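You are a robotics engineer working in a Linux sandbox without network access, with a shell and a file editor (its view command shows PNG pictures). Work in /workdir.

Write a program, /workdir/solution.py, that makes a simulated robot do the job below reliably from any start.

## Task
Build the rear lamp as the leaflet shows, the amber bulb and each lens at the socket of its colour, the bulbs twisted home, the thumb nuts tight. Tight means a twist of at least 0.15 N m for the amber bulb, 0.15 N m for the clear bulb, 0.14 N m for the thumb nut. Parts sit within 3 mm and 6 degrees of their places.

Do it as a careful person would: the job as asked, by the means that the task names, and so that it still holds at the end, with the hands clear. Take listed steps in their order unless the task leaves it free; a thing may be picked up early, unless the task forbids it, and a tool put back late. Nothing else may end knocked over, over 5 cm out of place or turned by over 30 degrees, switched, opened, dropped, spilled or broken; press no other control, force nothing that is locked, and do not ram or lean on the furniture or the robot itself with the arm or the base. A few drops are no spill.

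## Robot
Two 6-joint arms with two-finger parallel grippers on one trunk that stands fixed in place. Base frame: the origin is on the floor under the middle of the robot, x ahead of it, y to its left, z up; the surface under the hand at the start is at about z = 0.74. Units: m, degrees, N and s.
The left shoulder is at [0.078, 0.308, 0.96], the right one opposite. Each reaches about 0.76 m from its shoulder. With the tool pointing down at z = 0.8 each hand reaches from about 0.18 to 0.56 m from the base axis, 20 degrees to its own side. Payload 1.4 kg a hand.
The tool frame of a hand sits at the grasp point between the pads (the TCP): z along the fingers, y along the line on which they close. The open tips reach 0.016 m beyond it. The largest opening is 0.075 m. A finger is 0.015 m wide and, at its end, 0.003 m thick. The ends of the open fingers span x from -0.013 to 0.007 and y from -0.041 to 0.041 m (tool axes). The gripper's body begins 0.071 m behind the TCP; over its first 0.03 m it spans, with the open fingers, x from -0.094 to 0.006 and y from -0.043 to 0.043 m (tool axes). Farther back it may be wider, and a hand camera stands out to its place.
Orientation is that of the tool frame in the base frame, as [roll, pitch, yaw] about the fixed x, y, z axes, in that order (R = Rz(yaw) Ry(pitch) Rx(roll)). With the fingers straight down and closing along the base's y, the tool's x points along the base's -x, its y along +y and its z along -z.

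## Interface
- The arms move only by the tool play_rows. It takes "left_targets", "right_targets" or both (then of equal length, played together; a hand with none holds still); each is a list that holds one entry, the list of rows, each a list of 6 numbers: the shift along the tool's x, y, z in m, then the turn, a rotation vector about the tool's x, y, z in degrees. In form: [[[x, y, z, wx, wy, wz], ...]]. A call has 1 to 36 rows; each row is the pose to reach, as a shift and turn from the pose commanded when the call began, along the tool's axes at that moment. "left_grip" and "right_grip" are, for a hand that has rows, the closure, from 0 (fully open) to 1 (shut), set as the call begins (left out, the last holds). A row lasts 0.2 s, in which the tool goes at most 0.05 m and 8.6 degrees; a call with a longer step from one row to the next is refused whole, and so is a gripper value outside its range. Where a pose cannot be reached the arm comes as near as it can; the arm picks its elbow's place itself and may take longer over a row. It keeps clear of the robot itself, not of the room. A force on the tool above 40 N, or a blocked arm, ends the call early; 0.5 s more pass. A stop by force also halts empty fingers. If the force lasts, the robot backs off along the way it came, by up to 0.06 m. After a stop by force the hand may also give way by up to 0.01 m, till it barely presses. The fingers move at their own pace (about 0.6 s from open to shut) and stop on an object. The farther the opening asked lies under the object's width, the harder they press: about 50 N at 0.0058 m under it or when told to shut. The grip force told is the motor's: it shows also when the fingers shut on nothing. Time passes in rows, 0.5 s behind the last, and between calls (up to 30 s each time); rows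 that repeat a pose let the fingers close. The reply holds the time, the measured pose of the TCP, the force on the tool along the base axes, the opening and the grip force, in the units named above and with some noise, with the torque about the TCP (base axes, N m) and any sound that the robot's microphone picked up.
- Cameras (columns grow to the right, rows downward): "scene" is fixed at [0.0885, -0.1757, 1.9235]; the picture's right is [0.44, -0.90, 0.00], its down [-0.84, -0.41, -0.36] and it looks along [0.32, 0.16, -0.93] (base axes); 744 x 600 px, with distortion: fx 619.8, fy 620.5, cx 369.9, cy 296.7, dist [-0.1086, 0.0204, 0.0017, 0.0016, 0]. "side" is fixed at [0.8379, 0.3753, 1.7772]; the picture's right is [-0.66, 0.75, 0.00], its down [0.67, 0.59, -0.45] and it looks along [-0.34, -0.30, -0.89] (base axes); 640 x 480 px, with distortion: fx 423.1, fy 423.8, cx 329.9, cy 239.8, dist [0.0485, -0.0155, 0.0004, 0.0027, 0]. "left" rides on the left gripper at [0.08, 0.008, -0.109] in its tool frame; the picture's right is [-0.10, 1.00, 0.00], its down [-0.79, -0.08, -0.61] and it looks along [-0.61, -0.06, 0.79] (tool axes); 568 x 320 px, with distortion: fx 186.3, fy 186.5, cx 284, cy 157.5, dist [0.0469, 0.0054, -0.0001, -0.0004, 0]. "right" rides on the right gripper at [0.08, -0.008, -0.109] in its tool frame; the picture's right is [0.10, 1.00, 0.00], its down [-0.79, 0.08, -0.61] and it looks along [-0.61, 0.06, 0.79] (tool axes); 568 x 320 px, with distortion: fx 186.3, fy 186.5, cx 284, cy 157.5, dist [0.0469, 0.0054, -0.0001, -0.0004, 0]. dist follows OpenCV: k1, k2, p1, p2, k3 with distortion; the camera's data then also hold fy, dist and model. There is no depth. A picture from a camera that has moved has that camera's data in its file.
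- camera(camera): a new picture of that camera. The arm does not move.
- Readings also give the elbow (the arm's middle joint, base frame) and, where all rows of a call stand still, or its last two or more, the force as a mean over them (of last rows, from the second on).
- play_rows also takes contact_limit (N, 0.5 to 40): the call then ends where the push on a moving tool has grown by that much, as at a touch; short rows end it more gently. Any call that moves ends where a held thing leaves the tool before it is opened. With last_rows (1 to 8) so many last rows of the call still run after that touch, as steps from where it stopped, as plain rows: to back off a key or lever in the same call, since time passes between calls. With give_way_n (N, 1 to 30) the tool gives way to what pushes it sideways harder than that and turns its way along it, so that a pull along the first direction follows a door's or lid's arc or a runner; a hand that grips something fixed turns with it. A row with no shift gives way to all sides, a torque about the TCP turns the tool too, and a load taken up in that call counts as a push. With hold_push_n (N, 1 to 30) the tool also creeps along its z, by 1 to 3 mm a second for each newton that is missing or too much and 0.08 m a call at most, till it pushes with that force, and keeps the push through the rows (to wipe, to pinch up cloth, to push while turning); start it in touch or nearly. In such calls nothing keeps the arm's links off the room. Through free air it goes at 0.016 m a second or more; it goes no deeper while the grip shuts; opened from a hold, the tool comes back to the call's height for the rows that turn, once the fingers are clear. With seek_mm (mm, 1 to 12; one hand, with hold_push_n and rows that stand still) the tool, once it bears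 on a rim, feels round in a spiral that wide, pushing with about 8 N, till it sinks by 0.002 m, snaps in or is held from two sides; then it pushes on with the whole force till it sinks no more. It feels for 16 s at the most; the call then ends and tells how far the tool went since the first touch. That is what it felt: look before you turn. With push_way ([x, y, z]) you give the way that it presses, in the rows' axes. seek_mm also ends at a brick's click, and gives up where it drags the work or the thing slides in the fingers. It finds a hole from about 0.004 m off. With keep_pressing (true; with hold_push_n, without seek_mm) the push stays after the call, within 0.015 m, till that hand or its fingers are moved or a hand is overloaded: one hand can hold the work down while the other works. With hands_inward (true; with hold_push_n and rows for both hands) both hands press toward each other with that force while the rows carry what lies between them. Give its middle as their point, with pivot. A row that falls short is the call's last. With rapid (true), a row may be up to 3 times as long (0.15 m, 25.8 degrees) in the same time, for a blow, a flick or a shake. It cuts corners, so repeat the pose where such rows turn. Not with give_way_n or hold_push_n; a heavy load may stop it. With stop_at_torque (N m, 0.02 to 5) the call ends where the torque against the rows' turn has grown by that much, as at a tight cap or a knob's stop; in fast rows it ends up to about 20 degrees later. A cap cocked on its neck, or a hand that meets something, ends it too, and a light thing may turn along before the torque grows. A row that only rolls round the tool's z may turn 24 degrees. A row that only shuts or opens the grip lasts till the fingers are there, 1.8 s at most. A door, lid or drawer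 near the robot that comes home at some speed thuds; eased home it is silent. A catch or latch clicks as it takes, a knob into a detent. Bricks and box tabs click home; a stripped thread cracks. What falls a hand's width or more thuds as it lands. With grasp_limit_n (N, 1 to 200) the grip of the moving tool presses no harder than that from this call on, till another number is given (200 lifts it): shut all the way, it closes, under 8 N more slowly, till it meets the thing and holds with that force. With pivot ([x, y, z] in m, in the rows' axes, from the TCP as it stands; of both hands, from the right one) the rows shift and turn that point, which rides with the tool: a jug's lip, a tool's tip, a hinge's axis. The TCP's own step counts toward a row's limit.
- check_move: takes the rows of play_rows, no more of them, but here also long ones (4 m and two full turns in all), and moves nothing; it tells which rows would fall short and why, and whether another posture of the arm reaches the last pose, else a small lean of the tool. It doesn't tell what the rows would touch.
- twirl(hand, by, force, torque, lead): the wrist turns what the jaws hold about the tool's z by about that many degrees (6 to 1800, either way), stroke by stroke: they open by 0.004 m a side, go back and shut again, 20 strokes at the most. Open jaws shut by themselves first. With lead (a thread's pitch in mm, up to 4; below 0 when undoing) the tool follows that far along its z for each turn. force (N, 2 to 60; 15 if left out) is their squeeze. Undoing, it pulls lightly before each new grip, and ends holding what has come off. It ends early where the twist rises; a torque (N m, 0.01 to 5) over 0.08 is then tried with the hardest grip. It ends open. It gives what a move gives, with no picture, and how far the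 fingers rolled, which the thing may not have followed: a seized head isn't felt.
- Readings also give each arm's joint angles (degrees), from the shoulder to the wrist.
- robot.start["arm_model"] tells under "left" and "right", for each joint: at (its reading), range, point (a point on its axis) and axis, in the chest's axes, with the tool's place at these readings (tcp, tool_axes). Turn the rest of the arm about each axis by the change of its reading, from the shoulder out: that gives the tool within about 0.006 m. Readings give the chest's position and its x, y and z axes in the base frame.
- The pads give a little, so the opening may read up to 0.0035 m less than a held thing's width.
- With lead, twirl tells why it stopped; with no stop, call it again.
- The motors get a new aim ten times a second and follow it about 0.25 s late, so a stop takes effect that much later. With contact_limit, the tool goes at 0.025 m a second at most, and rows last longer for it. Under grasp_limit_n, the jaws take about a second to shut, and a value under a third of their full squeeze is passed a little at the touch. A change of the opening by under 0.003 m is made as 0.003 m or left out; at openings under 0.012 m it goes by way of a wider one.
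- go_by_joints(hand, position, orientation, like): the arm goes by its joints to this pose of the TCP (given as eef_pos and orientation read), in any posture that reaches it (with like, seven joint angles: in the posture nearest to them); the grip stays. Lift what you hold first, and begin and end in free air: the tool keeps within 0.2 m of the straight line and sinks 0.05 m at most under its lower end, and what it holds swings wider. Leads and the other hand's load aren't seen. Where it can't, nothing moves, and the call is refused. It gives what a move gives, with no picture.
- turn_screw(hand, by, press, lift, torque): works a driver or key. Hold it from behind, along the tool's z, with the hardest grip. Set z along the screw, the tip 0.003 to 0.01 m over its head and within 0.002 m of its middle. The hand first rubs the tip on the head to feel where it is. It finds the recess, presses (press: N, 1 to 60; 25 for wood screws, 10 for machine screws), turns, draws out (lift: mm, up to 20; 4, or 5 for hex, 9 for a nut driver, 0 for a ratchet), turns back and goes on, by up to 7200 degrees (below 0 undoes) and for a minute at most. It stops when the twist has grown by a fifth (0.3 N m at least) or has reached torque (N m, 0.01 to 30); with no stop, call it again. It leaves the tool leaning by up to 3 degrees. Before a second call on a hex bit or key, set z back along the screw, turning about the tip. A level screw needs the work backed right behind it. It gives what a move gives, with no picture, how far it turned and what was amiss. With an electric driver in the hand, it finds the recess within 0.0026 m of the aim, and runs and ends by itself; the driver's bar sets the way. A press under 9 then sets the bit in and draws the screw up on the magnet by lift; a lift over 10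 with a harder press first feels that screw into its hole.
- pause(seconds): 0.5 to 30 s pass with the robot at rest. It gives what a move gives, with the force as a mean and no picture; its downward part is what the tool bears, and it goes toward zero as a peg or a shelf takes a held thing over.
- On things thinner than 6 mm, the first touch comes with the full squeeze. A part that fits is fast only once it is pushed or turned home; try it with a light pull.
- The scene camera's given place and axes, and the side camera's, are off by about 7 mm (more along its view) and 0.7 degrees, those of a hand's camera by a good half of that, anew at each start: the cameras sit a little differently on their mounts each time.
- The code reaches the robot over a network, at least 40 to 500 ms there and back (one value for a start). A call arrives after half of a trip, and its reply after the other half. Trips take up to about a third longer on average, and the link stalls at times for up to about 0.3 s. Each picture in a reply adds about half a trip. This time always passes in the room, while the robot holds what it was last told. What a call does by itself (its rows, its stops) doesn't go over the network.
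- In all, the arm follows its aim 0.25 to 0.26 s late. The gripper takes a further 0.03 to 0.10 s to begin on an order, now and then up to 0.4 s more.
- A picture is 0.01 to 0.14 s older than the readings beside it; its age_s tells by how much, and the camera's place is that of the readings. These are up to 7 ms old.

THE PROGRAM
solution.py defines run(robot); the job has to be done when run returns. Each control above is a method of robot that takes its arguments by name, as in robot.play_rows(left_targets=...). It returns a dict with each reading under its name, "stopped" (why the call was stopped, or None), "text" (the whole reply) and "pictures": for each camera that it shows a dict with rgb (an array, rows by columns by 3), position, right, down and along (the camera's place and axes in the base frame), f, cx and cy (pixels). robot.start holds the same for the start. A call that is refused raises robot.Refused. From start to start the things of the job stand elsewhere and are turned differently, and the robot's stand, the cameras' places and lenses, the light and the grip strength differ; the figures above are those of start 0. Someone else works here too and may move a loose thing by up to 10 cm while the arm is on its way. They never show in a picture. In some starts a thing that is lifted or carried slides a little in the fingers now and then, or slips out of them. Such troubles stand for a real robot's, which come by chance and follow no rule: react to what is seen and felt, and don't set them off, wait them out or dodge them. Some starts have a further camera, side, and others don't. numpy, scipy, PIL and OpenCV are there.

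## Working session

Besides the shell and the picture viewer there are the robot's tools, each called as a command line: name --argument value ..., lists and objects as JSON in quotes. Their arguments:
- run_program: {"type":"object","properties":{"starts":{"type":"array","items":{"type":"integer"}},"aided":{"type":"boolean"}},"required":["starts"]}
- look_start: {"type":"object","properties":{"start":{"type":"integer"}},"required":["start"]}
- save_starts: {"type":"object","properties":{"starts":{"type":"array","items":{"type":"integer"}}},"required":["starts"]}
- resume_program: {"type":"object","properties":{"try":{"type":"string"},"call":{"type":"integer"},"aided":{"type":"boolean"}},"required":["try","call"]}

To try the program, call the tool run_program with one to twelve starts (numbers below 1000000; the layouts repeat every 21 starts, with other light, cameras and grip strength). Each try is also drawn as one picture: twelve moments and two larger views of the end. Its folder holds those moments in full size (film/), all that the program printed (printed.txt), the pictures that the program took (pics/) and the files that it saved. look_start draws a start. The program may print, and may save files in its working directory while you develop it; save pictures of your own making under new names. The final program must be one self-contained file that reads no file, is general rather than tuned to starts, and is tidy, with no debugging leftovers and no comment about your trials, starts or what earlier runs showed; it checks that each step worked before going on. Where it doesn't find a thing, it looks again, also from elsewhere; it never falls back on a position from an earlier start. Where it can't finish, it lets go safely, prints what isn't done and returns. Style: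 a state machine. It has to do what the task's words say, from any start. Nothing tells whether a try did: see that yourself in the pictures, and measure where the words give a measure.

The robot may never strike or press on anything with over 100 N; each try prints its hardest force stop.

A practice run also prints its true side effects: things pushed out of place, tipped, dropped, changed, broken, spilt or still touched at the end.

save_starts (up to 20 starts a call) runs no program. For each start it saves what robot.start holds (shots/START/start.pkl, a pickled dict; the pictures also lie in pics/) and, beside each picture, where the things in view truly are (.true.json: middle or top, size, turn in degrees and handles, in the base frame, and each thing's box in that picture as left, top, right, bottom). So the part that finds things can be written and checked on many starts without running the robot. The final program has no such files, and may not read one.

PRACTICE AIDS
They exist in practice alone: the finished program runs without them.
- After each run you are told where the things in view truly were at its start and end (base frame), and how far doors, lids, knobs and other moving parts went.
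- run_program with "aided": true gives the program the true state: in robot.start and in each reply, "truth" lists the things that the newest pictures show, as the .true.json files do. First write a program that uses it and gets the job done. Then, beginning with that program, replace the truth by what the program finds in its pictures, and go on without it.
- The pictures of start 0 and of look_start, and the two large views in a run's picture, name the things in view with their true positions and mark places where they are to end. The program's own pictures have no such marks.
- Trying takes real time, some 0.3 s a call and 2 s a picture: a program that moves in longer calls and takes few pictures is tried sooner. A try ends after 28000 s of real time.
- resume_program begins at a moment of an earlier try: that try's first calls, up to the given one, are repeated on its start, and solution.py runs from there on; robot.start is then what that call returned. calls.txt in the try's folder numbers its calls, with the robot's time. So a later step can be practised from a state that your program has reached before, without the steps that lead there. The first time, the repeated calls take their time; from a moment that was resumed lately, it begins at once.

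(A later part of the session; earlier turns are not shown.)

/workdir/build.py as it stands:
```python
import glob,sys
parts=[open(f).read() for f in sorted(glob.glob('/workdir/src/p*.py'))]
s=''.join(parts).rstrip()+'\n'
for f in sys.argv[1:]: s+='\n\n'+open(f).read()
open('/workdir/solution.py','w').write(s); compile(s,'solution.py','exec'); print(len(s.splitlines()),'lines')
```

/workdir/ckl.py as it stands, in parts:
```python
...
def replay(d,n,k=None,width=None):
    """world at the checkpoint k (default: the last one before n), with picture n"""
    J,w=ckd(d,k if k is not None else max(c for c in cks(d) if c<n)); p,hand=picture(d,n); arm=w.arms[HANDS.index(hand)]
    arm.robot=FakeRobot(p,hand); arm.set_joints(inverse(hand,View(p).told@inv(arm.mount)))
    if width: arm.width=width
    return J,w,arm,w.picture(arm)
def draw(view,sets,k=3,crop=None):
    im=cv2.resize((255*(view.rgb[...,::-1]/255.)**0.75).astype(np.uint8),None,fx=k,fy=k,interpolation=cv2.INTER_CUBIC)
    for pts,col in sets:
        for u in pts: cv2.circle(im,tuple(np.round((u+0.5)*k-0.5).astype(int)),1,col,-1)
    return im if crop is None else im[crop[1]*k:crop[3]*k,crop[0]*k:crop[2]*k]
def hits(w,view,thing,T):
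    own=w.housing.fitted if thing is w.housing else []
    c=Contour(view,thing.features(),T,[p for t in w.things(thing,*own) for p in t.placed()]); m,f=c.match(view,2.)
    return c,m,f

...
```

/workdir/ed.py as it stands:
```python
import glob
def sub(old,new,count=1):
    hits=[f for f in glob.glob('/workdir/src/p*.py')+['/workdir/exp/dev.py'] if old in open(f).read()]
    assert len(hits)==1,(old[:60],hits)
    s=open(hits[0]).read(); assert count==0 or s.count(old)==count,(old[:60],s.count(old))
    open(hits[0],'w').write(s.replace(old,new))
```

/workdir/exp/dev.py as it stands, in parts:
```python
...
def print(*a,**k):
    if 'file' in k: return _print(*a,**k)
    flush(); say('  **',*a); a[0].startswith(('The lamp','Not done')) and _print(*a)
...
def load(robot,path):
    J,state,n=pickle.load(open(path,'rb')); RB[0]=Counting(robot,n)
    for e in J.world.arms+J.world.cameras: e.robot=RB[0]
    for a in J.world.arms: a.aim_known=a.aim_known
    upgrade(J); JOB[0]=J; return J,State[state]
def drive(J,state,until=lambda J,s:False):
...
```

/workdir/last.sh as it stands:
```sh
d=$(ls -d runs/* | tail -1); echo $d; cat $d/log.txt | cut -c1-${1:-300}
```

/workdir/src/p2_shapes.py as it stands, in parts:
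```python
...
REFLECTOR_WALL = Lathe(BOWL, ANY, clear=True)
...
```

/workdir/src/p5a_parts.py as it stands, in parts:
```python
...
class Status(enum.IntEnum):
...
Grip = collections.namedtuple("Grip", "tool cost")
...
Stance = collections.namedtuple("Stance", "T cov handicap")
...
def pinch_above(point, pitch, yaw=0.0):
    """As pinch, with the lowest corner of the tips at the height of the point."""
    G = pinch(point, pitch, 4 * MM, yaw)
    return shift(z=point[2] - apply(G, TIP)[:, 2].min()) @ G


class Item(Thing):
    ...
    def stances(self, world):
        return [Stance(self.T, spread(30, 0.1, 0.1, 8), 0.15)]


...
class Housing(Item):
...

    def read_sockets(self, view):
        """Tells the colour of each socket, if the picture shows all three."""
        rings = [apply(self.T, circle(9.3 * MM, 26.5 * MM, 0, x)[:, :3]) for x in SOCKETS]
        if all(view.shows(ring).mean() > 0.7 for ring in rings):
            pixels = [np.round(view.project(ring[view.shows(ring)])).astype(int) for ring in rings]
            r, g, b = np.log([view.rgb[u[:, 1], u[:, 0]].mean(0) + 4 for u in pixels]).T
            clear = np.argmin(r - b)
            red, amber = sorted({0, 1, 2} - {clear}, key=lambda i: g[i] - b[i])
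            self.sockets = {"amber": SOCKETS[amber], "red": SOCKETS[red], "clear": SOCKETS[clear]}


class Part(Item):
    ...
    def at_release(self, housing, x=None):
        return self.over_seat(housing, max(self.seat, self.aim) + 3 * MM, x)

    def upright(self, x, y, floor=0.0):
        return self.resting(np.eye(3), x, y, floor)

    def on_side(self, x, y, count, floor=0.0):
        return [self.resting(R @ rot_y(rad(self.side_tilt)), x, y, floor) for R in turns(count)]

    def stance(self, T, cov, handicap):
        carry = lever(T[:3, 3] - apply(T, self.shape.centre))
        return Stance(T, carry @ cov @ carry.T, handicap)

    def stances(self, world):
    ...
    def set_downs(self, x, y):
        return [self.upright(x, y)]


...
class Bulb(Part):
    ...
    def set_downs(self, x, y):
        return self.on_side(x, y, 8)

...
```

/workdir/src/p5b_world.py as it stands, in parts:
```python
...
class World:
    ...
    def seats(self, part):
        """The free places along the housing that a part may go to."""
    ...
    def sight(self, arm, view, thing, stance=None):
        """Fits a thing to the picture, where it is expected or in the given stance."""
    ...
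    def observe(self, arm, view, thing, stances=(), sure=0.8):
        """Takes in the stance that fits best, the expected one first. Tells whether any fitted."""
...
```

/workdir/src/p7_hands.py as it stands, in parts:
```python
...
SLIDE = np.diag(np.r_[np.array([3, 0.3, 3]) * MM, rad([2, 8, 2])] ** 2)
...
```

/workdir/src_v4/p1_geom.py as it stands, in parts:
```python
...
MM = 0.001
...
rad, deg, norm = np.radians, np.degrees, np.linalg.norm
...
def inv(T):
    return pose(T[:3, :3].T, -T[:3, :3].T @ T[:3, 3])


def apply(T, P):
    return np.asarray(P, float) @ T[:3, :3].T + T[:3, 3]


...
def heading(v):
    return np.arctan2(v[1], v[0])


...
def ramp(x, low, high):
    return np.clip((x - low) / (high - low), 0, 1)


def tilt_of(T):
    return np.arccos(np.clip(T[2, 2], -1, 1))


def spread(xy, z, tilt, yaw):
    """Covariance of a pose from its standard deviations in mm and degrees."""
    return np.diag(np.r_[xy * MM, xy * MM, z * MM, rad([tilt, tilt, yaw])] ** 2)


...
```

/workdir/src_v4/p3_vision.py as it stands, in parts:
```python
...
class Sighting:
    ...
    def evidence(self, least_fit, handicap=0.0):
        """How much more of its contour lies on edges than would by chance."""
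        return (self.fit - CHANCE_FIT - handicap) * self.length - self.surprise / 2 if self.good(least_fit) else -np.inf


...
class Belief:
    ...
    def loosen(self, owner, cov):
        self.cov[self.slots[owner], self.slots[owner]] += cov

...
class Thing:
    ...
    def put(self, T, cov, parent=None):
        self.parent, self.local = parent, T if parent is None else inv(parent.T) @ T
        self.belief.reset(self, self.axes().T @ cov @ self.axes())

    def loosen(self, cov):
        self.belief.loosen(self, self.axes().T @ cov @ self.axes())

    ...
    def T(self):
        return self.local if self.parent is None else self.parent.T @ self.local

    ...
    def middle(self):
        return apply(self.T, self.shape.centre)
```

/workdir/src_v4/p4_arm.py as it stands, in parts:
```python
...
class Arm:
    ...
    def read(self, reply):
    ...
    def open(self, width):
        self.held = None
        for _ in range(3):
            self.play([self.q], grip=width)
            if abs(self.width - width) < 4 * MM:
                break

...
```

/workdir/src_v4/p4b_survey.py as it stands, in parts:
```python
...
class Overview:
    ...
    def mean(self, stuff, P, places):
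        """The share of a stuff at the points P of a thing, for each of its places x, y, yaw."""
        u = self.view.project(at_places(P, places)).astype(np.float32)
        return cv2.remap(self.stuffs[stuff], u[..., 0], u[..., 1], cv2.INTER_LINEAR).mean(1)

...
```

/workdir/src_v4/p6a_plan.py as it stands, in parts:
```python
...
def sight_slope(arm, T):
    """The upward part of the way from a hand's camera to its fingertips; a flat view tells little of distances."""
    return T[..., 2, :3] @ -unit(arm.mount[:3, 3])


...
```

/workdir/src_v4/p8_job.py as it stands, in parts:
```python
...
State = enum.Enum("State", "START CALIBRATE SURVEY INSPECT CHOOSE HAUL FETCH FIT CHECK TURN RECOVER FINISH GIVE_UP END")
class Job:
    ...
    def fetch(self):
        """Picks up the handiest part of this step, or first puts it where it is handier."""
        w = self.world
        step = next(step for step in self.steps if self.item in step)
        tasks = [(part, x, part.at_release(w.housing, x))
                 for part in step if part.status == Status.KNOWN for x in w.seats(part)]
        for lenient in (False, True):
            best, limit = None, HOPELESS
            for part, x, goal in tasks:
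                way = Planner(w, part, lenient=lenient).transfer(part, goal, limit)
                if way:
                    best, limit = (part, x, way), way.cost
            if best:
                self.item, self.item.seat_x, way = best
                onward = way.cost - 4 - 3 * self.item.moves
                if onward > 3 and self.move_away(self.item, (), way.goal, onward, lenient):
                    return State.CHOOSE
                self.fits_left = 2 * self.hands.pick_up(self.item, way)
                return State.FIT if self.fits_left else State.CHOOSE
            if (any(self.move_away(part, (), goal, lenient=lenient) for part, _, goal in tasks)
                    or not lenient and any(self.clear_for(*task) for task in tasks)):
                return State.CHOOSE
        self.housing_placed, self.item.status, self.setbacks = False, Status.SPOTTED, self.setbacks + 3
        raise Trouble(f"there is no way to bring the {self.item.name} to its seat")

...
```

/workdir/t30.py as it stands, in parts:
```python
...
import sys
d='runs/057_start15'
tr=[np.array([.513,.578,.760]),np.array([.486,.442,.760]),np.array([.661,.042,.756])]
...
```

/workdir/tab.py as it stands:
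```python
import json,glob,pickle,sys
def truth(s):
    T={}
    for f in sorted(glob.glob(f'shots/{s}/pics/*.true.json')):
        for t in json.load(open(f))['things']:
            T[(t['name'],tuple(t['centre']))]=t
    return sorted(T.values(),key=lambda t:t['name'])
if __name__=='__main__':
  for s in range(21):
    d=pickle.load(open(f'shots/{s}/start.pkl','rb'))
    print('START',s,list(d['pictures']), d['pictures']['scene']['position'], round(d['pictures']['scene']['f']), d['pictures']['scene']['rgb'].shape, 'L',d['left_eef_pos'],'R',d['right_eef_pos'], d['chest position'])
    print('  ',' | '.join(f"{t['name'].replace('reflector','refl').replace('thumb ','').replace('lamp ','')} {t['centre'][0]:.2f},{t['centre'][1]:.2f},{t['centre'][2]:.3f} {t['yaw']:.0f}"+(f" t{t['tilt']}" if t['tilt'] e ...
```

```bash
cd /workdir && cat > t31.py <<'EOF'
from ckl import *
import tab
print([u for u in tab.truth(15) if 'refl' in u['name'] and 'bowl' in u['name']][:2])
d='runs/057_start15'
tr=[np.array([.513,.578,.760]),np.array([.486,.442,.760])]
def best(n,k):
    J,w,arm,view=replay(d,n); p=J.item
    for r in w.reflectors:
        if r is not p and norm(r.middle()-tr[k])<.03: r.status=Status.LOST
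    p.put(p.upright(*(tr[k][:2])),p.doubt)
    return J,w,arm,view,p
R={}
for n,k in((67,0),(63,1)):
    J,w,arm,view,p=best(n,k)
    s=max((w.sight(arm,view,p,st) for st in p.stances(w)),key=lambda s:s.evidence(0,.15)); R[k]=s.T; print(deg(heading(s.T[:3,2])),deg(tilt_of(s.T)))
ims=[]
for n,k in[(65,0),(69,0),(115,0),(119,0),(61,1),(59,1)]:
    J,w,arm,view,p=best(n,k); p.put(R[k],spread(.5,.3,1,2))
    s=w.sight(arm,view,p); c,m,f=hits(w,view,p,s.T); h=f&(np.abs(m)<c.tolerance); u=np.round(c.at.mean(0)).astype(int); crop=(u[0]-40,u[1]-40,u[0]+40,u[1]+40)
    print(n,round(s.fit,2),round(s.length),(s.T-R[k])[:3,3]*1e3)
    ims.append(np.vstack([draw(view,[],4,crop),draw(view,[(c.at[h],(0,255,0)),(c.at[~h],(0,0,255))],4,crop)]))
cv2.imwrite('v/m.jpg',np.hstack(ims))
EOF
python3 t31.py
```

```text
[{'name': 'reflector bowl', 'centre': [0.513, 0.578, 0.76], 'size': [0.054, 0.054, 0.032], 'yaw': -85.0, 'tilt': 62, 'foot_top_z': [0.724, 0.797], 'box': [235, 107, 249, 128]}, {'name': 'reflector bowl', 'centre': [0.486, 0.442, 0.76], 'size': [0.054, 0.054, 0.032], 'yaw': -107.0, 'tilt': 62, 'foot_top_z': [0.724, 0.797], 'box': [246, 147, 265, 171]}]
125.39662215796102 63.846233179509845
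169.7402477736069 60.96915072537455
65 0.6 142 [-3.2 -0.7 -0.2]
69 0.45 192 [ 1.5 -1.3  0.6]
115 0.48 157 [-1.6  1.6 -0.1]
119 0.4 209 [ 0.7 -0.   0.1]
61 0.49 169 [ 0.9  0.2 -0.6]
59 0.47 245 [ 5.   0.3 -0.7]
```

View /workdir/v/m.jpg

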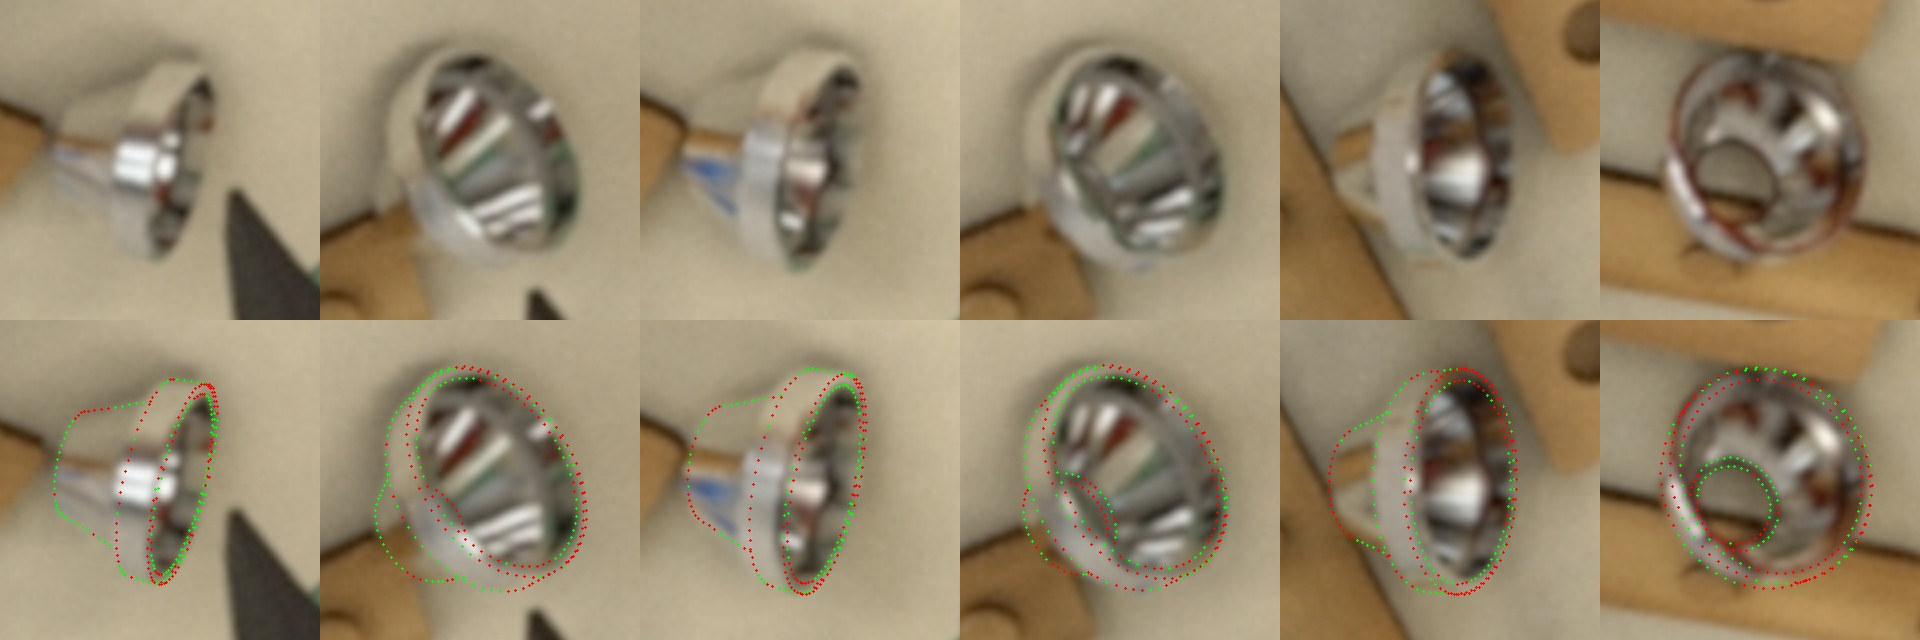

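```bash
cd /workdir && awk '/^FETCH thumb/{n++} n>=1' runs/057_start13/log.txt | grep -v "survey" | cut -c1-170 | head -90
```

```text
FETCH thumb nut @559 t1201
  pick thumb nut [ 394.6 -282.1  747. ] right cost 1.3 lean 5 pitch 5 -> [304.8  55.6 791.9]
  L564 nut 1.00/65e[0,4,0] | nut 1.00/39e[0,4,0]
  L566 nut 0.91/85e[0,4,0] | nut 1.00/46e[0,4,0]
  settled [1.3 0.3 0.3] 4
  shut 18.5 26.5 z21
  L575 nut 1.00/26e[0,3,0]t1/2
FIT thumb nut @575 t1238
  L577 housing 0.77~0.77/107e[0,3,0] | nut 1.00/26e[-1,5,0]t1/1
  unsure [1.2 0.9] z 1.0 major 84 sight 58 -0.79 tool y 144
  L579 housing 0.64/111e[0,3,0] | nut 1.00/26e[-1,5,1]t2/0
  settled [0.1 0.6 0.2] 3
  stir [1.8 2.7 3.4] [ 1.  -0.5  1.5]
  stir [2.6 2.1 3.4] [2.5 2.6 1.5]
  release thumb nut off [2.  0.7 0.3] tilt 0.7 F [3.1 4.6 2.6]
  L586 housing? 0.58/105e[0,3,0] | nut 0.56~0.56/25e[-2,4,0]t2/0
TURN thumb nut @588 t1269
  turn thumb nut left 0 65 -155
  L595 housing 0.69~0.67/105e[1,3,0]
  L597 housing 0.77~0.78/104e[1,3,0]
  shut 13.6 54.0 z72
  ** turn: the grip on the seated thumb nut is 14 mm wide
RECOVER thumb nut @600 t1298
  torque 5 w 13.6 turned 0
INSPECT housing @602 t1302
  L605 housing 0.73~0.74/167e[1,4,0]
INSPECT thumb nut @605 t1305
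  L607 housing 0.80/106e[1,4,0] | nut 0.68~0.74/37e[-2,6,5]t90/7
FETCH thumb nut @607 t1309
  pick thumb nut [313.6  49.6 795.7] left cost 0.7 lean 7 pitch 0 -> [305.9  55.5 791.5]
  L610 housing 0.74/208e[1,4,0] | nut? 0.26>0.47/35e[-2,6,5]t90/7
  ** fetch: the thumb nut is not where it was
RECOVER thumb nut @610 t1315
INSPECT housing @612 t1319
  L615 housing 0.83~0.84/250e[0,5,0] | nut? 0.33>0.50/62e[-2,6,5]t90/7
INSPECT thumb nut @615 t1323
  L617 housing 0.65/176e[0,4,0] | nut 0.69~0.80/36e[-1,7,1]t90/9
FETCH thumb nut @617 t1327
  pick thumb nut [315.3  50.7 791.5] right cost 1.2 lean 4 pitch 5 -> [304.7  56.3 791.5]
  L622 housing 0.68/94e[0,4,0] | nut 1.00/55e[-1,4,0] | nut 0.57~0.53/32e[-1,6,0]t90/9
  L624 housing 0.73/90e[0,4,0] | nut 0.99/70e[-1,4,0] | nut? 0.42>0.50/50e[-1,6,0]t90/9
  ** fetch: the thumb nut is not where it was
RECOVER thumb nut @624 t1346
INSPECT housing @626 t1351
  L630 housing 0.53>0.73/319e[1,3,0]
INSPECT thumb nut @630 t1364
  L634 housing? 0.59/172e[1,3,0] | nut? 0.36>0.53/36e[-1,6,0]t90/9
  L636 housing 0.70/182e[1,4,0] | nut 0.55~0.72/35e[0,6,0]t90/9
FETCH thumb nut @636 t1374
  pick thumb nut [315.6  50.3 790.7] left cost 1.3 lean 4 pitch 5 -> [305.4  55.7 791.3]
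  L639 housing 0.62/103e[1,4,0] | nut 1.00/39e[-1,4,0] | nut 0.48~0.72/41e[1,5,-1]t90/9
  L641 housing 0.69/113e[1,4,0] | nut 1.00/43e[-1,4,0] | nut 0.56~0.68/47e[2,5,-2]t90/10
  settled [ 0.6  0.2 -0.1] 0
  shut 13.3 30.9 z62
  ** fetch: the grip on the thumb nut is 13 mm wide
RECOVER thumb nut @645 t1390
INSPECT housing @647 t1393
  L650 housing 0.72~0.70/165e[1,4,0]
INSPECT thumb nut @650 t1401
  L652 housing 0.82/107e[1,4,0] | nut? 0.46>0.63/48e[-3,-4,-2]t90/10
  L654 housing 0.68/167e[1,4,0] | nut? 0.35>0.38/48e[-3,-3,-2]t90/10
  L656 housing 0.68/180e[1,4,0] | nut? 0.44>0.65/35e[-3,-3,-1]t90/10
SURVEY thumb nut @656 t1413
INSPECT thumb nut @659 t1420
  L663 nut 1.00/35e[-1,4,0] | nut 1.00/35e[-1,4,0]
FETCH thumb nut @663 t1429
  pick thumb nut [ 364.2 -112.1  747. ] right cost 1.4 lean 5 pitch 5 -> [308.8  50.9 791. ]
  L667 nut 1.00/32e[-1,4,0] | nut 1.00/39e[-1,4,0]
  L669 nut 1.00/39e[-1,4,0] | nut 1.00/45e[-1,4,0]
  settled [1.6 0.3 0.3] 2
  shut 18.9 25.8 z21
  L677 nut 1.00/26e[-1,5,-1]t1/2
FIT thumb nut @677 t1450
  L679 housing 0.72~0.73/224e[0,4,0] | nut 1.00/26e[0,6,-1]t1/0
  unsure [1.2 0.8] z 0.9 major 96 sight 78 -0.79 tool y 164
  L681 housing 0.74/229e[0,4,0] | nut 0.59~0.52/27e[0,5,-2]t2/0
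  settled [0.5 0.2 0.6] 3
  stir [-0.6  3.  10.8] [0.5 0.5 8.9]
  stir [-7.3 -2.2 -0.5] [2.1 4.1 1.3]
  L688 housing 0.72/211e[2,4,0] | nut 0.56~0.48/27e[1,6,-1]t2/2
  unsure [1.3 0.8] z 1.0 major 95 sight 80 -0.8 tool y 164
  L691 housing 0.75/234e[1,4,0] | nut 0.69/27e[1,6,-1]t1/1
  settled [0.6 0.2 0.4] 3
  stir [2. 2. 5.] [0.7 0.2 2.7]
  stir [1.3 1.6 2.4] [ 2.5  3.5 -0.1]
  release thumb nut off [ 0.   1.2 -2.2] tilt 0.7 F [3.9 6.2 1.5]
  L698 housing 0.76/229e[1,4,0] | nut? 0.49>0.51/27e[1,4,0]
TURN thumb nut @700 t1501
  turn thumb nut left 0 65 -155
  L707 housing 0.71~0.72/104e[2,3,0]
```

```bash
cd /workdir && awk '/^FETCH thumb/{n++} n>=1' runs/057_start16/log.txt | grep -v "survey\|torque\|shut" | cut -c1-170 | head -70; grep -B12 -A12 "no way" runs/057_start14/log.txt | grep "^[A-Z]\|pick\|\*\*\|pull" | cut -c1-150; grep -B4 -A8 "amber lens is not" runs/057_start13/log.txt | cut -c1-170
```

```text
FETCH thumb nut @608 t1306
  pick thumb nut [ 488.1 -254.5  746.7] right cost 1.3 lean 0 pitch 0 -> [ 434.1 -160.9  792.2]
  L612 housing 0.77/146e[3,-1,0] | nut 1.00/41e[2,0,0] | nut 1.00/37e[2,0,0]
  L614 housing 0.82/118e[3,-1,0] | nut 0.97/53e[2,0,0] | nut 1.00/46e[2,0,0]
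  settled [ 1.  -0.4  0.6] 3
  L622 nut 0.95/26e[1,-1,1]
FIT thumb nut @622 t1330
  L624 nut 1.00/53e[2,0,0] | housing 0.72~0.73/149e[2,0,0] | nut 0.95/26e[3,0,0]t1/3
  unsure [1.2 0.8] z 0.9 major 10 sight 31 -0.82 tool y 115
  L626 nut 0.99/69e[2,0,0] | housing 0.73/251e[3,-1,0] | nut 0.75/26e[2,-1,-1]t3/1
  settled [-0.6 -0.6 -1.6] 2
  stir [1.4 0.7 1.1] [1.4 0.7 3.9]
  stir [2.  0.6 2.2] [-2.9 -0.5 -4.4]
  release thumb nut off [ 0.2  0.3 -2.2] tilt 0.5 F [-5.8 -2.5  0.5]
  L632 housing 0.78/256e[4,-1,0] | nut 1.00/73e[2,0,0] | nut? 0.40>0.71/22e[3,-1,1]
TURN thumb nut @634 t1357
  turn thumb nut right 0 130 -90
  L636 housing 0.75~0.74/129e[4,-1,0]
  L638 housing 0.69~0.69/133e[5,0,0]
  L663 housing 0.68~0.63/131e[6,-1,0]
  L690 housing 0.72~0.72/134e[4,0,0]
  L723 housing 0.69~0.69/135e[7,-1,0]
FETCH thumb nut @756 t1614
  pick thumb nut [ 479.3 -311.4  746.6] right cost 4.6 lean 30 pitch 30 -> [465.3 113.3 792.1]
  L759 nut 0.97/47e[2,-1,0]
  L761 nut 0.87/53e[3,-1,0]
  settled [-0.3  1.8  0.4] 0
  L767 nut 0.68/28e[3,-1,0]t2/2
FIT thumb nut @767 t1631
  L769 housing 0.66~0.68/106e[5,-1,0] | nut 0.77/28e[3,-1,1]t2/3
  unsure [1.4 1. ] z 0.8 major 36 sight 51 -0.55 tool y 136
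  L771 housing 0.65/117e[4,0,0] | nut 0.79/30e[3,1,0]t4/4
  settled [ 0.3  0.1 -2.9] 4
  stir [2.  1.6 3.6] [6.7 7.9 0.6]
  stir [1.5 1.3 3.4] [ 5.6  6.5 -1.6]
  L780 housing 0.63/133e[3,0,0] | nut 0.82/29e[4,0,0]t1/4
  ** fit: the right arm cannot reach that far
RECOVER thumb nut @781 t1669
  L784 nut 1.00/28e[4,1,0]t2/6
FIT thumb nut @784 t1673
  ** fit: there is no way to bring the thumb nut to its seat
RECOVER thumb nut @784 t1673
  L786 nut 1.00/27e[5,1,-2]t2/8
  L788 nut 1.00/27e[3,-1,-1]t10/1
  release thumb nut off [ 0.   0.  -0.5] tilt 0.1 F [1.2 0.2 4.1]
  L792 nut 1.00/43e[3,-1,0]
INSPECT housing @792 t1689
  L795 housing 0.71~0.71/153e[5,0,0]
FETCH thumb nut @795 t1696
  pick thumb nut [ 474.  -290.8  747. ] right cost 5.5 lean 30 pitch 30 -> [460.9 113.9 792. ]
  L799 nut 0.95/48e[2,-1,0]
  L801 nut 0.90/53e[2,-1,0]
  settled [-0.3 -0.7  0.2] 0
  L806 nut 0.66/26e[4,-1,1]t0/2
FIT thumb nut @806 t1714
  L808 housing 0.59~0.57/136e[4,-1,0] | nut 0.73/29e[3,0,1]t4/1
  unsure [1.5 0.8] z 0.8 major 19 sight 30 -0.56 tool y 116
  L812 housing 0.53/140e[4,-1,0] | nut 0.87/30e[4,0,0]t6/3
  settled [-0.1  0.6  0.5] 2
  stir [1.1 1.6 2.8] [6.4 7.7 0.1]
  stir [1.8 2.  6.8] [-1.6 -2.4 -2. ]
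  L821 housing? 0.55/145e[3,0,0] | nut 1.00/29e[5,-2,2]t3/5
  ** fit: the right arm cannot reach that far
RECOVER thumb nut @822 t1760
  L825 nut 0.95/29e[5,-1,1]t3/9
FIT thumb nut @825 t1764
  ** fit: there is no way to bring the thumb nut to its seat
RECOVER thumb nut @825 t1764
  L827 nut 1.00/29e[5,0,2]t2/11
  L829 nut 1.00/29e[3,-1,0]t9/2
TURN amber bulb @324 t796
FETCH clear bulb @344 t836
  ** fetch: there is no way to bring the clear bulb to its seat
RECOVER clear bulb @344 t836
INSPECT housing @346 t840
INSPECT clear bulb @351 t846
SURVEY clear bulb @357 t860
INSPECT clear bulb @359 t870
HAUL clear bulb @363 t878
  L453 housing 0.84/213e[0,3,0] | amber lens 0.86~0.86/154e[-1,5,0]
FETCH amber lens @453 t950
  pick amber lens [425.5 -42.2 759. ] left cost 1.0 lean 10 pitch 10 -> [499.  139.5 774.8]
  L457 nut 1.00/47e[0,4,0] | amber lens? 0.00~0.00/164e[70,-13,0]
  ** fetch: the amber lens is not where it was
RECOVER amber lens @457 t965
INSPECT housing @459 t969
  L461 housing 0.86~0.86/256e[1,4,0]
INSPECT amber lens @461 t971
  L468 housing 0.68/261e[1,3,0] | nut 1.00/46e[0,4,0] | amber lens? 0.00~0.00/140e[70,-13,0]
  L470 housing 0.78/242e[1,3,0] | bezel 0.75/130e[-1,4,-1] | amber lens? 0.00~0.00/132e[70,-13,0]
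  L472 housing 0.79/143e[1,3,0] | nut 1.00/52e[0,4,0] | amber lens? 0.00~0.00/143e[70,-13,0]
SURVEY amber lens @472 t996
```

```bash
cd /workdir && cat > t32.py <<'EOF'
import glob,re,sys,numpy as np
for f in sorted(glob.glob('runs/0[4-9]*/log.txt')+glob.glob('runs/[1-9]*/log.txt')):
    if f[5:8]<(sys.argv[1] if len(sys.argv)>1 else '043'): continue
    L=open(f).read().split('\n'); st=''; 
    for i,l in enumerate(L):
        if l[:1].isupper(): st=l; tries=0; stirs=[]
        if 'pick thumb' in l: pit=re.search(r'(left|right).*pitch (\d+)',l).groups()
        if st.startswith('FIT thumb'):
            if 'settled' in l: tries+=1; stirs=[]
            if 'stir' in l: stirs.append(re.search(r'\[(.*?)\]',l).group(1).split()[2])
            if 'release' in l:
                nxt=L[i+1:i+14]; sh=next((x for x in nxt if 'shut' in x),''); look=L[i+1]
                h=re.search(r'housing\S* \S+?e(\[.*?\])',look); n=re.findall(r'nut\S* (\S+?)e(\[.*?\])(\S*)',look)
                print(f[5:-8],pit[0][0],pit[1],'try',tries,stirs,re.search(r'\[.*?\] tilt \S+',l).group(0),'H',h and h.group(1),'N',n[-1] if n else '',sh.strip()[:9])
EOF
python3 t32.py
```

```text
043_start2 r 0 try 1 ['3.4', '2.5'] [-0.8 -0.  -1.3] tilt 0.3 H None N ('0.35>0.51/37', '[2,3,1]', '') 
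043_start3 r 0 try 1 ['3.1', '3.1'] [-0.6 -0.2  0.8] tilt 0.1 H [3,2,0] N ('0.65/25', '[4,1,0]', '') 
050_start3 r 0 try 1 ['3.6', '3.4'] [-0.1  0.4  1.2] tilt 0.4 H [-1,-1,0] N ('0.46~0.38/25', '[0,-2,0]', '') shut 18.7
050_start3 l 15 try 1 ['2.9', '1.4'] [ 0.6 -0.5 -0.8] tilt 0.1 H [1,-2,0] N ('1.00/28', '[0,-1,0]', '') shut 18.6
050_start4 r 0 try 1 ['1.5', '2.4'] [-0.  -0.6 -1.6] tilt 0.4 H [-2,2,0] N ('0.24>0.53/22', '[-2,2,1]', '') shut 18.2
050_start4 r 5 try 1 ['4.9', '4.8'] [1.  1.2 1.6] tilt 0.3 H [-2,2,0] N ('0.39>0.50/23', '[-2,1,1]', '') shut 18.6
053_start10 r 0 try 1 ['3.7', '3.8'] [-0.3  0.4  0.7] tilt 0.4 H [-1,3,0] N ('0.40>0.40/36', '[0,3,0]', '') shut 18.6
053_start10 r 15 try 1 ['2.1', '2.7'] [-1.5 -0.7 -2.4] tilt 0.5 H [-1,3,0] N ('0.79/30', '[-1,3,0]', '') shut 18.3
053_start11 r 0 try 1 ['1.8', '2.3'] [ 0.4  0.4 -1.4] tilt 0.2 H [0,-2,0] N ('0.26>0.63/19', '[0,-2,1]', '') shut 18.5
053_start11 l 15 try 1 ['2.5', '1.7'] [-0.2 -0.7 -1.6] tilt 0.8 H [1,-2,0] N ('0.80/23', '[2,-2,1]', '') shut 18.2
053_start7 r 0 try 1 ['3.', '3.1'] [ 0.4  0.2 -0.8] tilt 0.1 H [4,5,0] N ('0.40~0.28/26', '[3,6,1]', '') shut 18.5
053_start7 l 25 try 2 ['2.6', '1.1'] [ 0.3  0.6 -1.8] tilt 0.3 H [5,6,0] N ('0.91/28', '[5,6,0]', '') shut 18.4
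057_start13 r 5 try 1 ['3.4', '3.4'] [2.  0.7 0.3] tilt 0.7 H [0,3,0] N ('0.56~0.56/25', '[-2,4,0]', 't2/0') shut 13.6
057_start13 r 5 try 2 ['5.', '2.4'] [ 0.   1.2 -2.2] tilt 0.7 H [1,4,0] N ('0.49>0.51/27', '[1,4,0]', '') shut 18.9
057_start14 r 5 try 1 ['2.', '1.3'] [-0.4 -0.2 -2.1] tilt 0.4 H [-2,1,0] N ('0.30>0.74/29', '[-2,1,1]', '') shut 18.9
057_start14 r 10 try 1 ['2.3', '1.8'] [-0.4  1.7 -1. ] tilt 1.8 H [-2,1,0] N ('0.61/27', '[-3,1,0]', '') shut 18.2
057_start16 r 0 try 1 ['1.1', '2.2'] [ 0.2  0.3 -2.2] tilt 0.5 H [4,-1,0] N ('0.40>0.71/22', '[3,-1,1]', '') shut 18.6
057_start16 r 30 try 1 ['4.9', '5.1'] [ 0.5  1.8 -0.6] tilt 3.3 H [4,2,0] N ('0.90/33', '[6,1,1]', '') shut 18.9
```

```bash
cd /workdir && cat > e_1.py <<'EOF'
from ed import sub
sub('''SLIDE = np.diag(np.r_[np.array([3, 0.3, 3]) * MM, rad([2, 8, 2])] ** 2)
''','')
sub('''        part.loosen(carry @ SLIDE @ carry.T / 40)
        self.world.observe(arm, view, part, [Stance(part.T, carry @ SLIDE @ carry.T, 0.15)], sure=0.6)
''','''        slide = carry @ np.diag(np.r_[np.array([3, 0.3, 3]) * MM, rad([1, 4, 1]) * part.swivel] ** 2) @ carry.T
        part.loosen(slide / 40)
        self.world.observe(arm, view, part, [Stance(part.T, slide, 0.15)], sure=0.6)
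''')
sub('''    side_tilt, details = None, []
''','''    side_tilt, side_handicap, swivel, details = None, 0.15, 2, []
''')
sub('''            found += [self.stance(T, spread(7, 1, 3, 12), 0.15) for T in self.on_side(x, y, 12)]
''','''            found += [self.stance(T, spread(7, 1, 3, 12), self.side_handicap)
                      for floor in floors for T in self.on_side(x, y, 12, floor)]
''')
sub('''    stuff, section, side_tilt, details, least_fit = "chrome", 26 * MM, 62.8, [REFLECTOR_WALL], 0.48
''','''    stuff, section, details, least_fit = "chrome", 26 * MM, [REFLECTOR_WALL], 0.48
    side_tilt, side_handicap = 62.5, 0.05
''')
sub('''    stuff, section, size_doubt = "black", 9 * MM, 0.03
    grips = [Grip(pinch_above((0, 0, 4 * MM), p), (p / 18) ** 2) for p in range(-10, 51, 5)]
''','''    stuff, section, size_doubt = "black", 9 * MM, 0.03
    side_tilt, side_handicap, swivel = 90, 0.05, 0.5
    grips = [Grip(pinch_above((0, 0, 4 * MM), p), min((p / 18) ** 2, 8)) for p in range(-10, 91, 5)]
''')
sub('''    def turn_grip(self, pitch, yaw):
        return pinch_above((0, 0, self.seat - min''','''    def set_downs(self, x, y):
        return [self.upright(x, y)] + (self.on_side(x, y, 4) if tilt_of(self.T) > rad(45) else [])

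    def turn_grip(self, pitch, yaw):
        return pinch_above((0, 0, self.seat - min''')
sub('''                return norm(miss[:2]) < 2.2 * MM and 0 < miss[2] < 8 * MM
''','''                part.misses += 1
                return norm(miss[:2]) < (1.3 + 0.2 * min(part.misses, 5)) * MM and 0 < miss[2] < 8 * MM
''')
sub('''        part.status, part.nudges, part.pressed = Status.KNOWN, 0, False
''','''        part.status, part.nudges, part.misses, part.pressed = Status.KNOWN, 0, 0, False
''')
sub('''            beyond *= (2.5 + 2 * ramp(sight_slope(arm, arm.T), -0.6, -0.3)) * MM
''','''            beyond *= part.catch * (1 + 0.8 * ramp(sight_slope(arm, arm.T), -0.6, -0.3))
''')
sub('''    presses, rub, most_nudges = (), 0.0, 0
''','''    presses, rub, most_nudges, catch = (), 0.0, 0, 2.5 * MM
''')
sub('''    in_hand, probes = spread(1.5, 0.4, 0.7, 0.7), (44 * MM,)
''','''    in_hand, probes, catch = spread(1.5, 0.4, 0.7, 0.7), (44 * MM,), 1 * MM
''')
sub('''    seat_x, most_turn, turned, nudges, moves, pressed = 0.0, 0, 0.0, 0, 0, False
''','''    seat_x, most_turn, turned, nudges, misses, moves, pressed = 0.0, 0, 0.0, 0, 0, 0, False
''')
EOF
python3 e_1.py; cat > exp/y.py <<'EOF'
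def run(robot):
    J,state=load(robot,'/workdir/runs/057_start13/ck_605.pkl'); J.setbacks=0
    drive(J,state,lambda J,s:s is State.TURN or J.setbacks>5)
EOF
python3 build.py exp/dev.py exp/y.py
```

```text
2724 lines
```

resume_program --try "runs/057_start13" --call 605 --aided true

```text
start 13: the program ran to its end; ended at 1526 s after 101 calls; force stops 0; side effects: none; picture: runs/058_start13/film.png
truly, at the start (base frame, m): lamp housing middle [0.513, 0.175, 0.764], turned -179.0 degrees; reflector bowl middle [0.477, 0.399, 0.764], turned 70.0 degrees; amber lens middle [0.426, -0.369, 0.759], turned -73.0 degrees; reflector bowl middle [0.388, 0.558, 0.756], turned 80.0 degrees; red lens middle [0.459, -0.042, 0.759], turned -63.0 degrees; reflector bowl middle [0.542, 0.06, 0.756], turned -5.0 degrees; clear lens middle [0.46, -0.227, 0.759], turned -86.0 degrees; blue seal middle [0.592, 0.439, 0.758], turned -91.0 degrees; chrome bezel middle [0.665, -0.278, 0.76], turned -111.0 degrees; amber bulb middle [0.29, 0.346, 0.749], turned 123.0 degrees; clear bulb middle [0.309, 0.237, 0.751], turned -95.0 degrees; clear bulb middle [0.32, 0.434, 0.751], turned -65.0 degrees; thumb nut middle [0.365, -0.116, 0.747], turned 112.0 degrees; thumb nut middle [0.395, -0.286, 0.747], turned 179.0 degrees; bulb block middle [0.383, 0.376, 0.748], turned -90.0 degrees; reflector block middle [0.5, 0.443, 0.747], turned -91.0 degrees
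truly, at the end (base frame, m): lamp housing middle [0.435, 0.101, 0.764], turned -156.0 degrees; reflector bowl middle [0.432, 0.108, 0.764], turned 23.0 degrees; amber lens middle [0.499, 0.137, 0.791], turned 70.0 degrees; reflector bowl middle [0.364, 0.078, 0.764], turned 4.0 degrees; red lens middle [0.431, 0.107, 0.791], turned -19.0 degrees; reflector bowl middle [0.499, 0.137, 0.764], turned -4.0 degrees; clear lens middle [0.364, 0.077, 0.791], turned -42.0 degrees; blue seal middle [0.431, 0.108, 0.771], turned -156.0 degrees; chrome bezel middle [0.431, 0.107, 0.779], turned 24.0 degrees; amber bulb middle [0.5, 0.137, 0.777], turned -20.0 degrees; clear bulb middle [0.364, 0.077, 0.777], turned -161.0 degrees; clear bulb middle [0.432, 0.107, 0.777], turned -21.0 degrees; thumb nut middle [0.305, 0.051, 0.795], turned 48.0 degrees; thumb nut middle [0.331, 0.041, 0.791], turned -122.0 degrees; bulb block middle [0.383, 0.376, 0.748], turned -90.0 degrees
setbacks 2
```

```bash
cd /workdir && sh last.sh 200 | head -70
```

```text
runs/058_start13
INSPECT thumb nut @605 t0
  L607 housing 0.72/279e[1,4,0] | nut 0.64~0.73/39e[-2,9,6]t90/2
FETCH thumb nut @607 t1309
  pick thumb nut [313.5  52.5 797.1] left cost 0.6 lean 2 pitch 0 -> [305.7  55.7 791.5]
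  L610 housing 0.71/229e[1,4,0] | nut? 0.43>0.67/36e[-2,8,6]t90/2
  ** fetch: the thumb nut is not where it was
RECOVER thumb nut @610 t1315
INSPECT housing @612 t1320
  L615 housing 0.65~0.67/214e[0,4,0]
INSPECT thumb nut @615 t1323
  L617 housing 0.68/170e[1,4,0] | nut? 0.41>0.50/38e[-2,8,6]t90/2
  L619 housing 0.61/175e[1,4,0] | nut 0.64~0.73/40e[-3,10,8]t90/4
FETCH thumb nut @619 t1331
  pick thumb nut [313.   53.7 798.5] left cost 0.6 lean 4 pitch 0 -> [306.3  54.9 791.4]
  L622 housing 0.78/104e[0,4,0] | nut 0.45>0.84/35e[0,5,1]t90/89
FETCH thumb nut @623 t1340
  pick thumb nut [ 364.3 -112.1  746.8] right cost 1.7 lean 0 pitch 0 -> [305.6  55.4 791.3]
  L628 housing 0.70/107e[1,4,0] | nut? 0.69/52e[0,5,1]t90/89 | nut 1.00/36e[-1,4,0]
  L630 housing 0.70/122e[0,4,0] | nut? 0.65/66e[0,5,1]t90/89 | nut 1.00/43e[-1,4,0]
  settled [1.6 1.  2.5] 2
  shut 18.9 26.5 z22
  L637 nut 1.00/26e[-2,5,0]t1/2
FIT thumb nut @637 t1369
  L639 nut 0.80/43e[0,5,1]t90/87 | housing 0.51~0.49/160e[1,5,0] | nut 1.00/26e[0,6,-1]t2/2
  unsure [1.3 0.9] z 1.1 major 127 sight 147 -0.85 tool y -126
  L641 nut? 0.64/42e[0,5,1]t90/87 | housing? 0.45/175e[1,5,0] | nut? 0.47~0.47/26e[0,6,0]t2/1
  settled [ 1.4 -0.4  2.7] 5
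  stir [ 2.6  2.7 11.6] [ 1.5  1.3 11.2]
  stir [ 3.1  4.5 12.4] [2.4 3.5 6.7]
  L650 housing? 0.42/178e[0,5,0] | nut 0.70/42e[-2,5,0]t85/85 | nut? 0.46>0.46/24e[-1,4,-1]t16/2
  unsure [1.4 0.8] z 1.2 major 133 sight 148 -0.85 tool y -125
  L653 nut? 0.65/48e[-3,6,0]t90/85 | housing 0.47/175e[-1,4,0] | nut? 0.40>0.50/25e[-1,5,1]t16/1
  settled [-0.5 -0.2  2.8] 1
  stir [ 1.3  1.3 13.3] [-1.   0.4  8.7]
  stir [1.7 4.7 8.6] [1.  1.8 0.8]
  L658 housing? 0.52/179e[-1,4,0] | nut? 0.09/38e[8,-3,-6]t15/85 | nut? 0.00~0.00/0e[-1,5,0]t15/1
  unsure [1.6 0.9] z 1.4 major -44 sight 149 -0.85 tool y -125
  L661 nut? 0.24/30e[10,1,-7]t16/85 | housing 0.50/175e[0,4,0] | nut? 0.00~0.00/0e[-1,5,1]t16/1
  settled [0.9 0.3 0.3] 5
  stir [1.3 1.3 5.9] [2.4 0.4 6. ]
  stir [1.7 2.  5.9] [3.1 3.9 3.4]
  L670 housing? 0.59/223e[0,4,0] | nut? 0.10/26e[5,0,-7]t16/85 | nut? 0.00~0.00/0e[-2,5,0]t16/1
  ** fit: the thumb nut does not go in
RECOVER thumb nut @671 t1447
  shut 18.5 32.8 z76
  L674 nut? 0.15/46e[-15,9,0]t90/85 | nut 1.00/26e[-3,5,0]t17/2
FIT thumb nut @674 t1450
  L677 nut? 0.24/25e[-15,9,0]t90/85 | housing 0.77~0.78/122e[0,5,0] | nut 0.96/27e[0,5,-2]t16/1
  unsure [1.3 0.9] z 1.4 major -37 sight -21 -0.85 tool y 64
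  L679 nut? 0.00/0e[-15,9,1]t90/85 | housing 0.78/128e[-1,5,0] | nut? 0.25>0.33/29e[-1,4,-2]t16/1
  settled [-0.   0.1 -1.5] 2
  stir [2.2 2.8 3.1] [-0.1 -0.4  1.7]
  stir [2.3 2.8 2.7] [4.  4.6 2.3]
  L685 housing 0.72/132e[-1,6,0] | nut? 0.00/0e[7,-1,-5]t15/85 | nut? 0.36~0.31/25e[-1,5,-2]t15/1
  unsure [1.5 0.9] z 1.6 major -35 sight -23 -0.85 tool y 64
  L688 nut? 0.00/0e[10,1,-8]t15/85 | housing 0.72/131e[-2,6,0] | nut? 0.41~0.39/25e[-2,4,-2]t15/1
  settled [0.5 0.3 0.4] 3
  stir [1.3 2.  3.3] [ 0.3 -0.8  3.9]
  stir [1.7 2.  3.3] [4.  4.1 1.1]
  L695 housing 0.75/131e[-2,6,0] | nut? 0.00/0e[6,-3,-3]t14/85 | nut? 0.30~0.29/25e[-1,5,-1]t14/1
  unsure [1.7 0.9] z 1.7 major -33 sight -23 -0.85 tool y 64
  L698 nut? 0.00/0e[10,-1,-8]t15/85 | housing 0.73/130e[-2,6,0] | nut? 0.31~0.30/25e[-1,5,-1]t15/1
  settled [ 0.   0.2 -1. ] 2
  stir [2.1 3.  3.8] [0.7 0.8 4.8]
  stir [2.2 3.1 3.7] [3.3 2.6 0.9]
  release thumb nut off [-0.1 -0.7 -0.7] tilt 0.4 F [2.4 4.6 1.5]
  L704 housing 0.68/130e[-2,6,0] | nut? 0.00/0e[10,-1,-4]t6/85 | nut? 0.21>0.30/42e[-1,6,-1]t6/0
END TURN calls 706 t 1525.5 real 190 cpu 16 setbacks 2
```

```bash
cd /workdir && cat > e_1.py <<'EOF'
from ed import sub
sub('''        step = next(step for step in self.steps if self.item in step)
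        tasks = [(part, x, part.at_release(w.housing, x))
                 for part in step if part.status == Status.KNOWN for x in w.seats(part)]
''','''        loose = [part for step in self.steps if self.item in step for part in step if part.status == Status.KNOWN]
        astray = [part for part in loose if w.housing.is_under(part)]
        tasks = [(part, x, part.at_release(w.housing, x)) for part in astray or loose for x in w.seats(part)]
''')
sub('''        """Picks up the handiest part of this step, or first puts it where it is handier."""''',
'''        """Picks up the handiest part of this step, or first puts it where it is handier. One that has strayed onto
        the housing goes first."""''')
sub('''    def read_sockets(self, view):''','''    def is_under(self, part):
        return (np.abs(apply(inv(self.T), part.middle())[:2]) < self.shape.half).all()

    def read_sockets(self, view):''')
EOF
python3 e_1.py; cat > exp/y.py <<'EOF'
def run(robot):
    J,state=load(robot,'/workdir/runs/058_start13/ck_623.pkl'); J.setbacks=0
    drive(J,state,lambda J,s:s is State.TURN or J.setbacks>5)
EOF
python3 build.py exp/dev.py exp/y.py
```

```text
2728 lines
```

resume_program --try "runs/058_start13" --call 623 --aided true

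```text
start 13: the program ran to its end; ended at 1490 s after 63 calls; force stops 0; side effects: none; picture: runs/059_start13/film.png
truly, at the start (base frame, m): lamp housing middle [0.513, 0.175, 0.764], turned -179.0 degrees; reflector bowl middle [0.477, 0.399, 0.764], turned 70.0 degrees; amber lens middle [0.426, -0.369, 0.759], turned -73.0 degrees; reflector bowl middle [0.388, 0.558, 0.756], turned 80.0 degrees; red lens middle [0.459, -0.042, 0.759], turned -63.0 degrees; reflector bowl middle [0.542, 0.06, 0.756], turned -5.0 degrees; clear lens middle [0.46, -0.227, 0.759], turned -86.0 degrees; blue seal middle [0.592, 0.439, 0.758], turned -91.0 degrees; chrome bezel middle [0.665, -0.278, 0.76], turned -111.0 degrees; amber bulb middle [0.29, 0.346, 0.749], turned 123.0 degrees; clear bulb middle [0.309, 0.237, 0.751], turned -95.0 degrees; clear bulb middle [0.32, 0.434, 0.751], turned -65.0 degrees; thumb nut middle [0.365, -0.116, 0.747], turned 112.0 degrees; thumb nut middle [0.395, -0.286, 0.747], turned 179.0 degrees; bulb block middle [0.383, 0.376, 0.748], turned -90.0 degrees; reflector block middle [0.5, 0.443, 0.747], turned -91.0 degrees
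truly, at the end (base frame, m): lamp housing middle [0.436, 0.098, 0.764], turned -155.0 degrees; amber lens middle [0.5, 0.135, 0.791], turned 72.0 degrees; red lens middle [0.433, 0.104, 0.791], turned -17.0 degrees; clear lens middle [0.366, 0.073, 0.791], turned -41.0 degrees; blue seal middle [0.433, 0.105, 0.771], turned -155.0 degrees; chrome bezel middle [0.432, 0.104, 0.779], turned 25.0 degrees; thumb nut middle [0.365, -0.116, 0.747], turned 112.0 degrees; thumb nut middle [0.308, 0.046, 0.795], turned -17.0 degrees; bulb block middle [0.383, 0.376, 0.748], turned -90.0 degrees
setbacks 0
```

```bash
cd /workdir && sh last.sh 200 | head -70
```

```text
runs/059_start13
FETCH thumb nut @623 t0
  pick thumb nut [315.9  49.1 792.2] right cost 14.1 lean 44 pitch 45 -> [414. -44. 740.]
  L627 housing 0.62/101e[1,4,0] | nut 0.74~0.75/27e[-1,5,3]t90/87
  L629 housing 0.63/116e[1,4,0] | nut 1.00/28e[-1,4,0] | nut 0.69~0.78/25e[-1,5,3]t90/87
  settled [1.6 0.3 1.6] 2
  shut 17.8 26.5 z64
  L636 nut 0.69/31e[0,6,3]t90/88
  L639 housing 0.73/211e[1,4,0] | nut 0.69/31e[-1,5,0]t3/0
  release thumb nut off [0.  0.  0.5] tilt 0.4 F [ 0.8 -0.6  3.1]
  L643 housing 0.77/213e[1,5,0] | nut 0.86~0.86/52e[0,4,0]
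FETCH thumb nut @643 t1401
  pick thumb nut [416.4 -42.3 747. ] right cost 1.3 lean 5 pitch 5 -> [306.1  55.4 791.1]
  L646 housing 0.73/150e[1,4,0] | nut 1.00/40e[0,4,0]
  L648 housing 0.77/160e[1,4,0] | nut 1.00/45e[0,4,0]
  settled [0.8 1.1 0.6] 2
  shut 18.5 27.3 z21
  L655 nut 1.00/25e[0,6,0]t2/2
FIT thumb nut @655 t1423
  L657 housing 0.78~0.79/107e[1,4,0] | nut 1.00/25e[0,6,0]t1/1
  unsure [1.2 0.9] z 1.0 major 89 sight 59 -0.81 tool y 144
  L659 housing 0.73/107e[1,4,0] | nut 1.00/25e[0,6,0]t1/1
  settled [-0.8 -0.3 -2.2] 3
  stir [1.9 3.  4.8] [ 0.9 -0.6  1.9]
  stir [2.2 2.5 4.1] [3.3 4.1 3.3]
  L666 housing 0.68/105e[1,4,0] | nut 0.63/24e[0,6,0]t1/1
  unsure [1.2 0.9] z 1.1 major 80 sight 59 -0.81 tool y 144
  settled [-0.4 -0.4 -4.3] 0
  L669 housing 0.77/102e[1,4,0] | nut? 0.55~0.55/25e[0,6,1]t1/1
  stir [1.2 1.9 6.8] [0.3 0.9 0.1]
  stir [1.8 3.3 2.7] [3.4 4.5 2.2]
  L673 housing 0.74/102e[2,3,0] | nut 0.69/24e[1,6,0]
  unsure [1.2 0.9] z 1.1 major 80 sight 59 -0.8 tool y 144
  L676 housing 0.75/101e[2,4,0] | nut 0.59~0.59/24e[1,6,1]
  settled [-0.5 -0.1 -1.6] 4
  stir [-0.2 -0.   3.8] [0.2 0.  3.3]
  stir [ 0.4 -1.1  2.9] [3.3 3.7 3. ]
  release thumb nut off [0.3 1.3 0.6] tilt 0.7 F [2.8 4.7 2.8]
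  L684 housing 0.75/102e[0,4,0] | nut 0.58~0.60/24e[0,4,0]
END TURN calls 686 t 1489.6 real 122 cpu 21 setbacks 0
```

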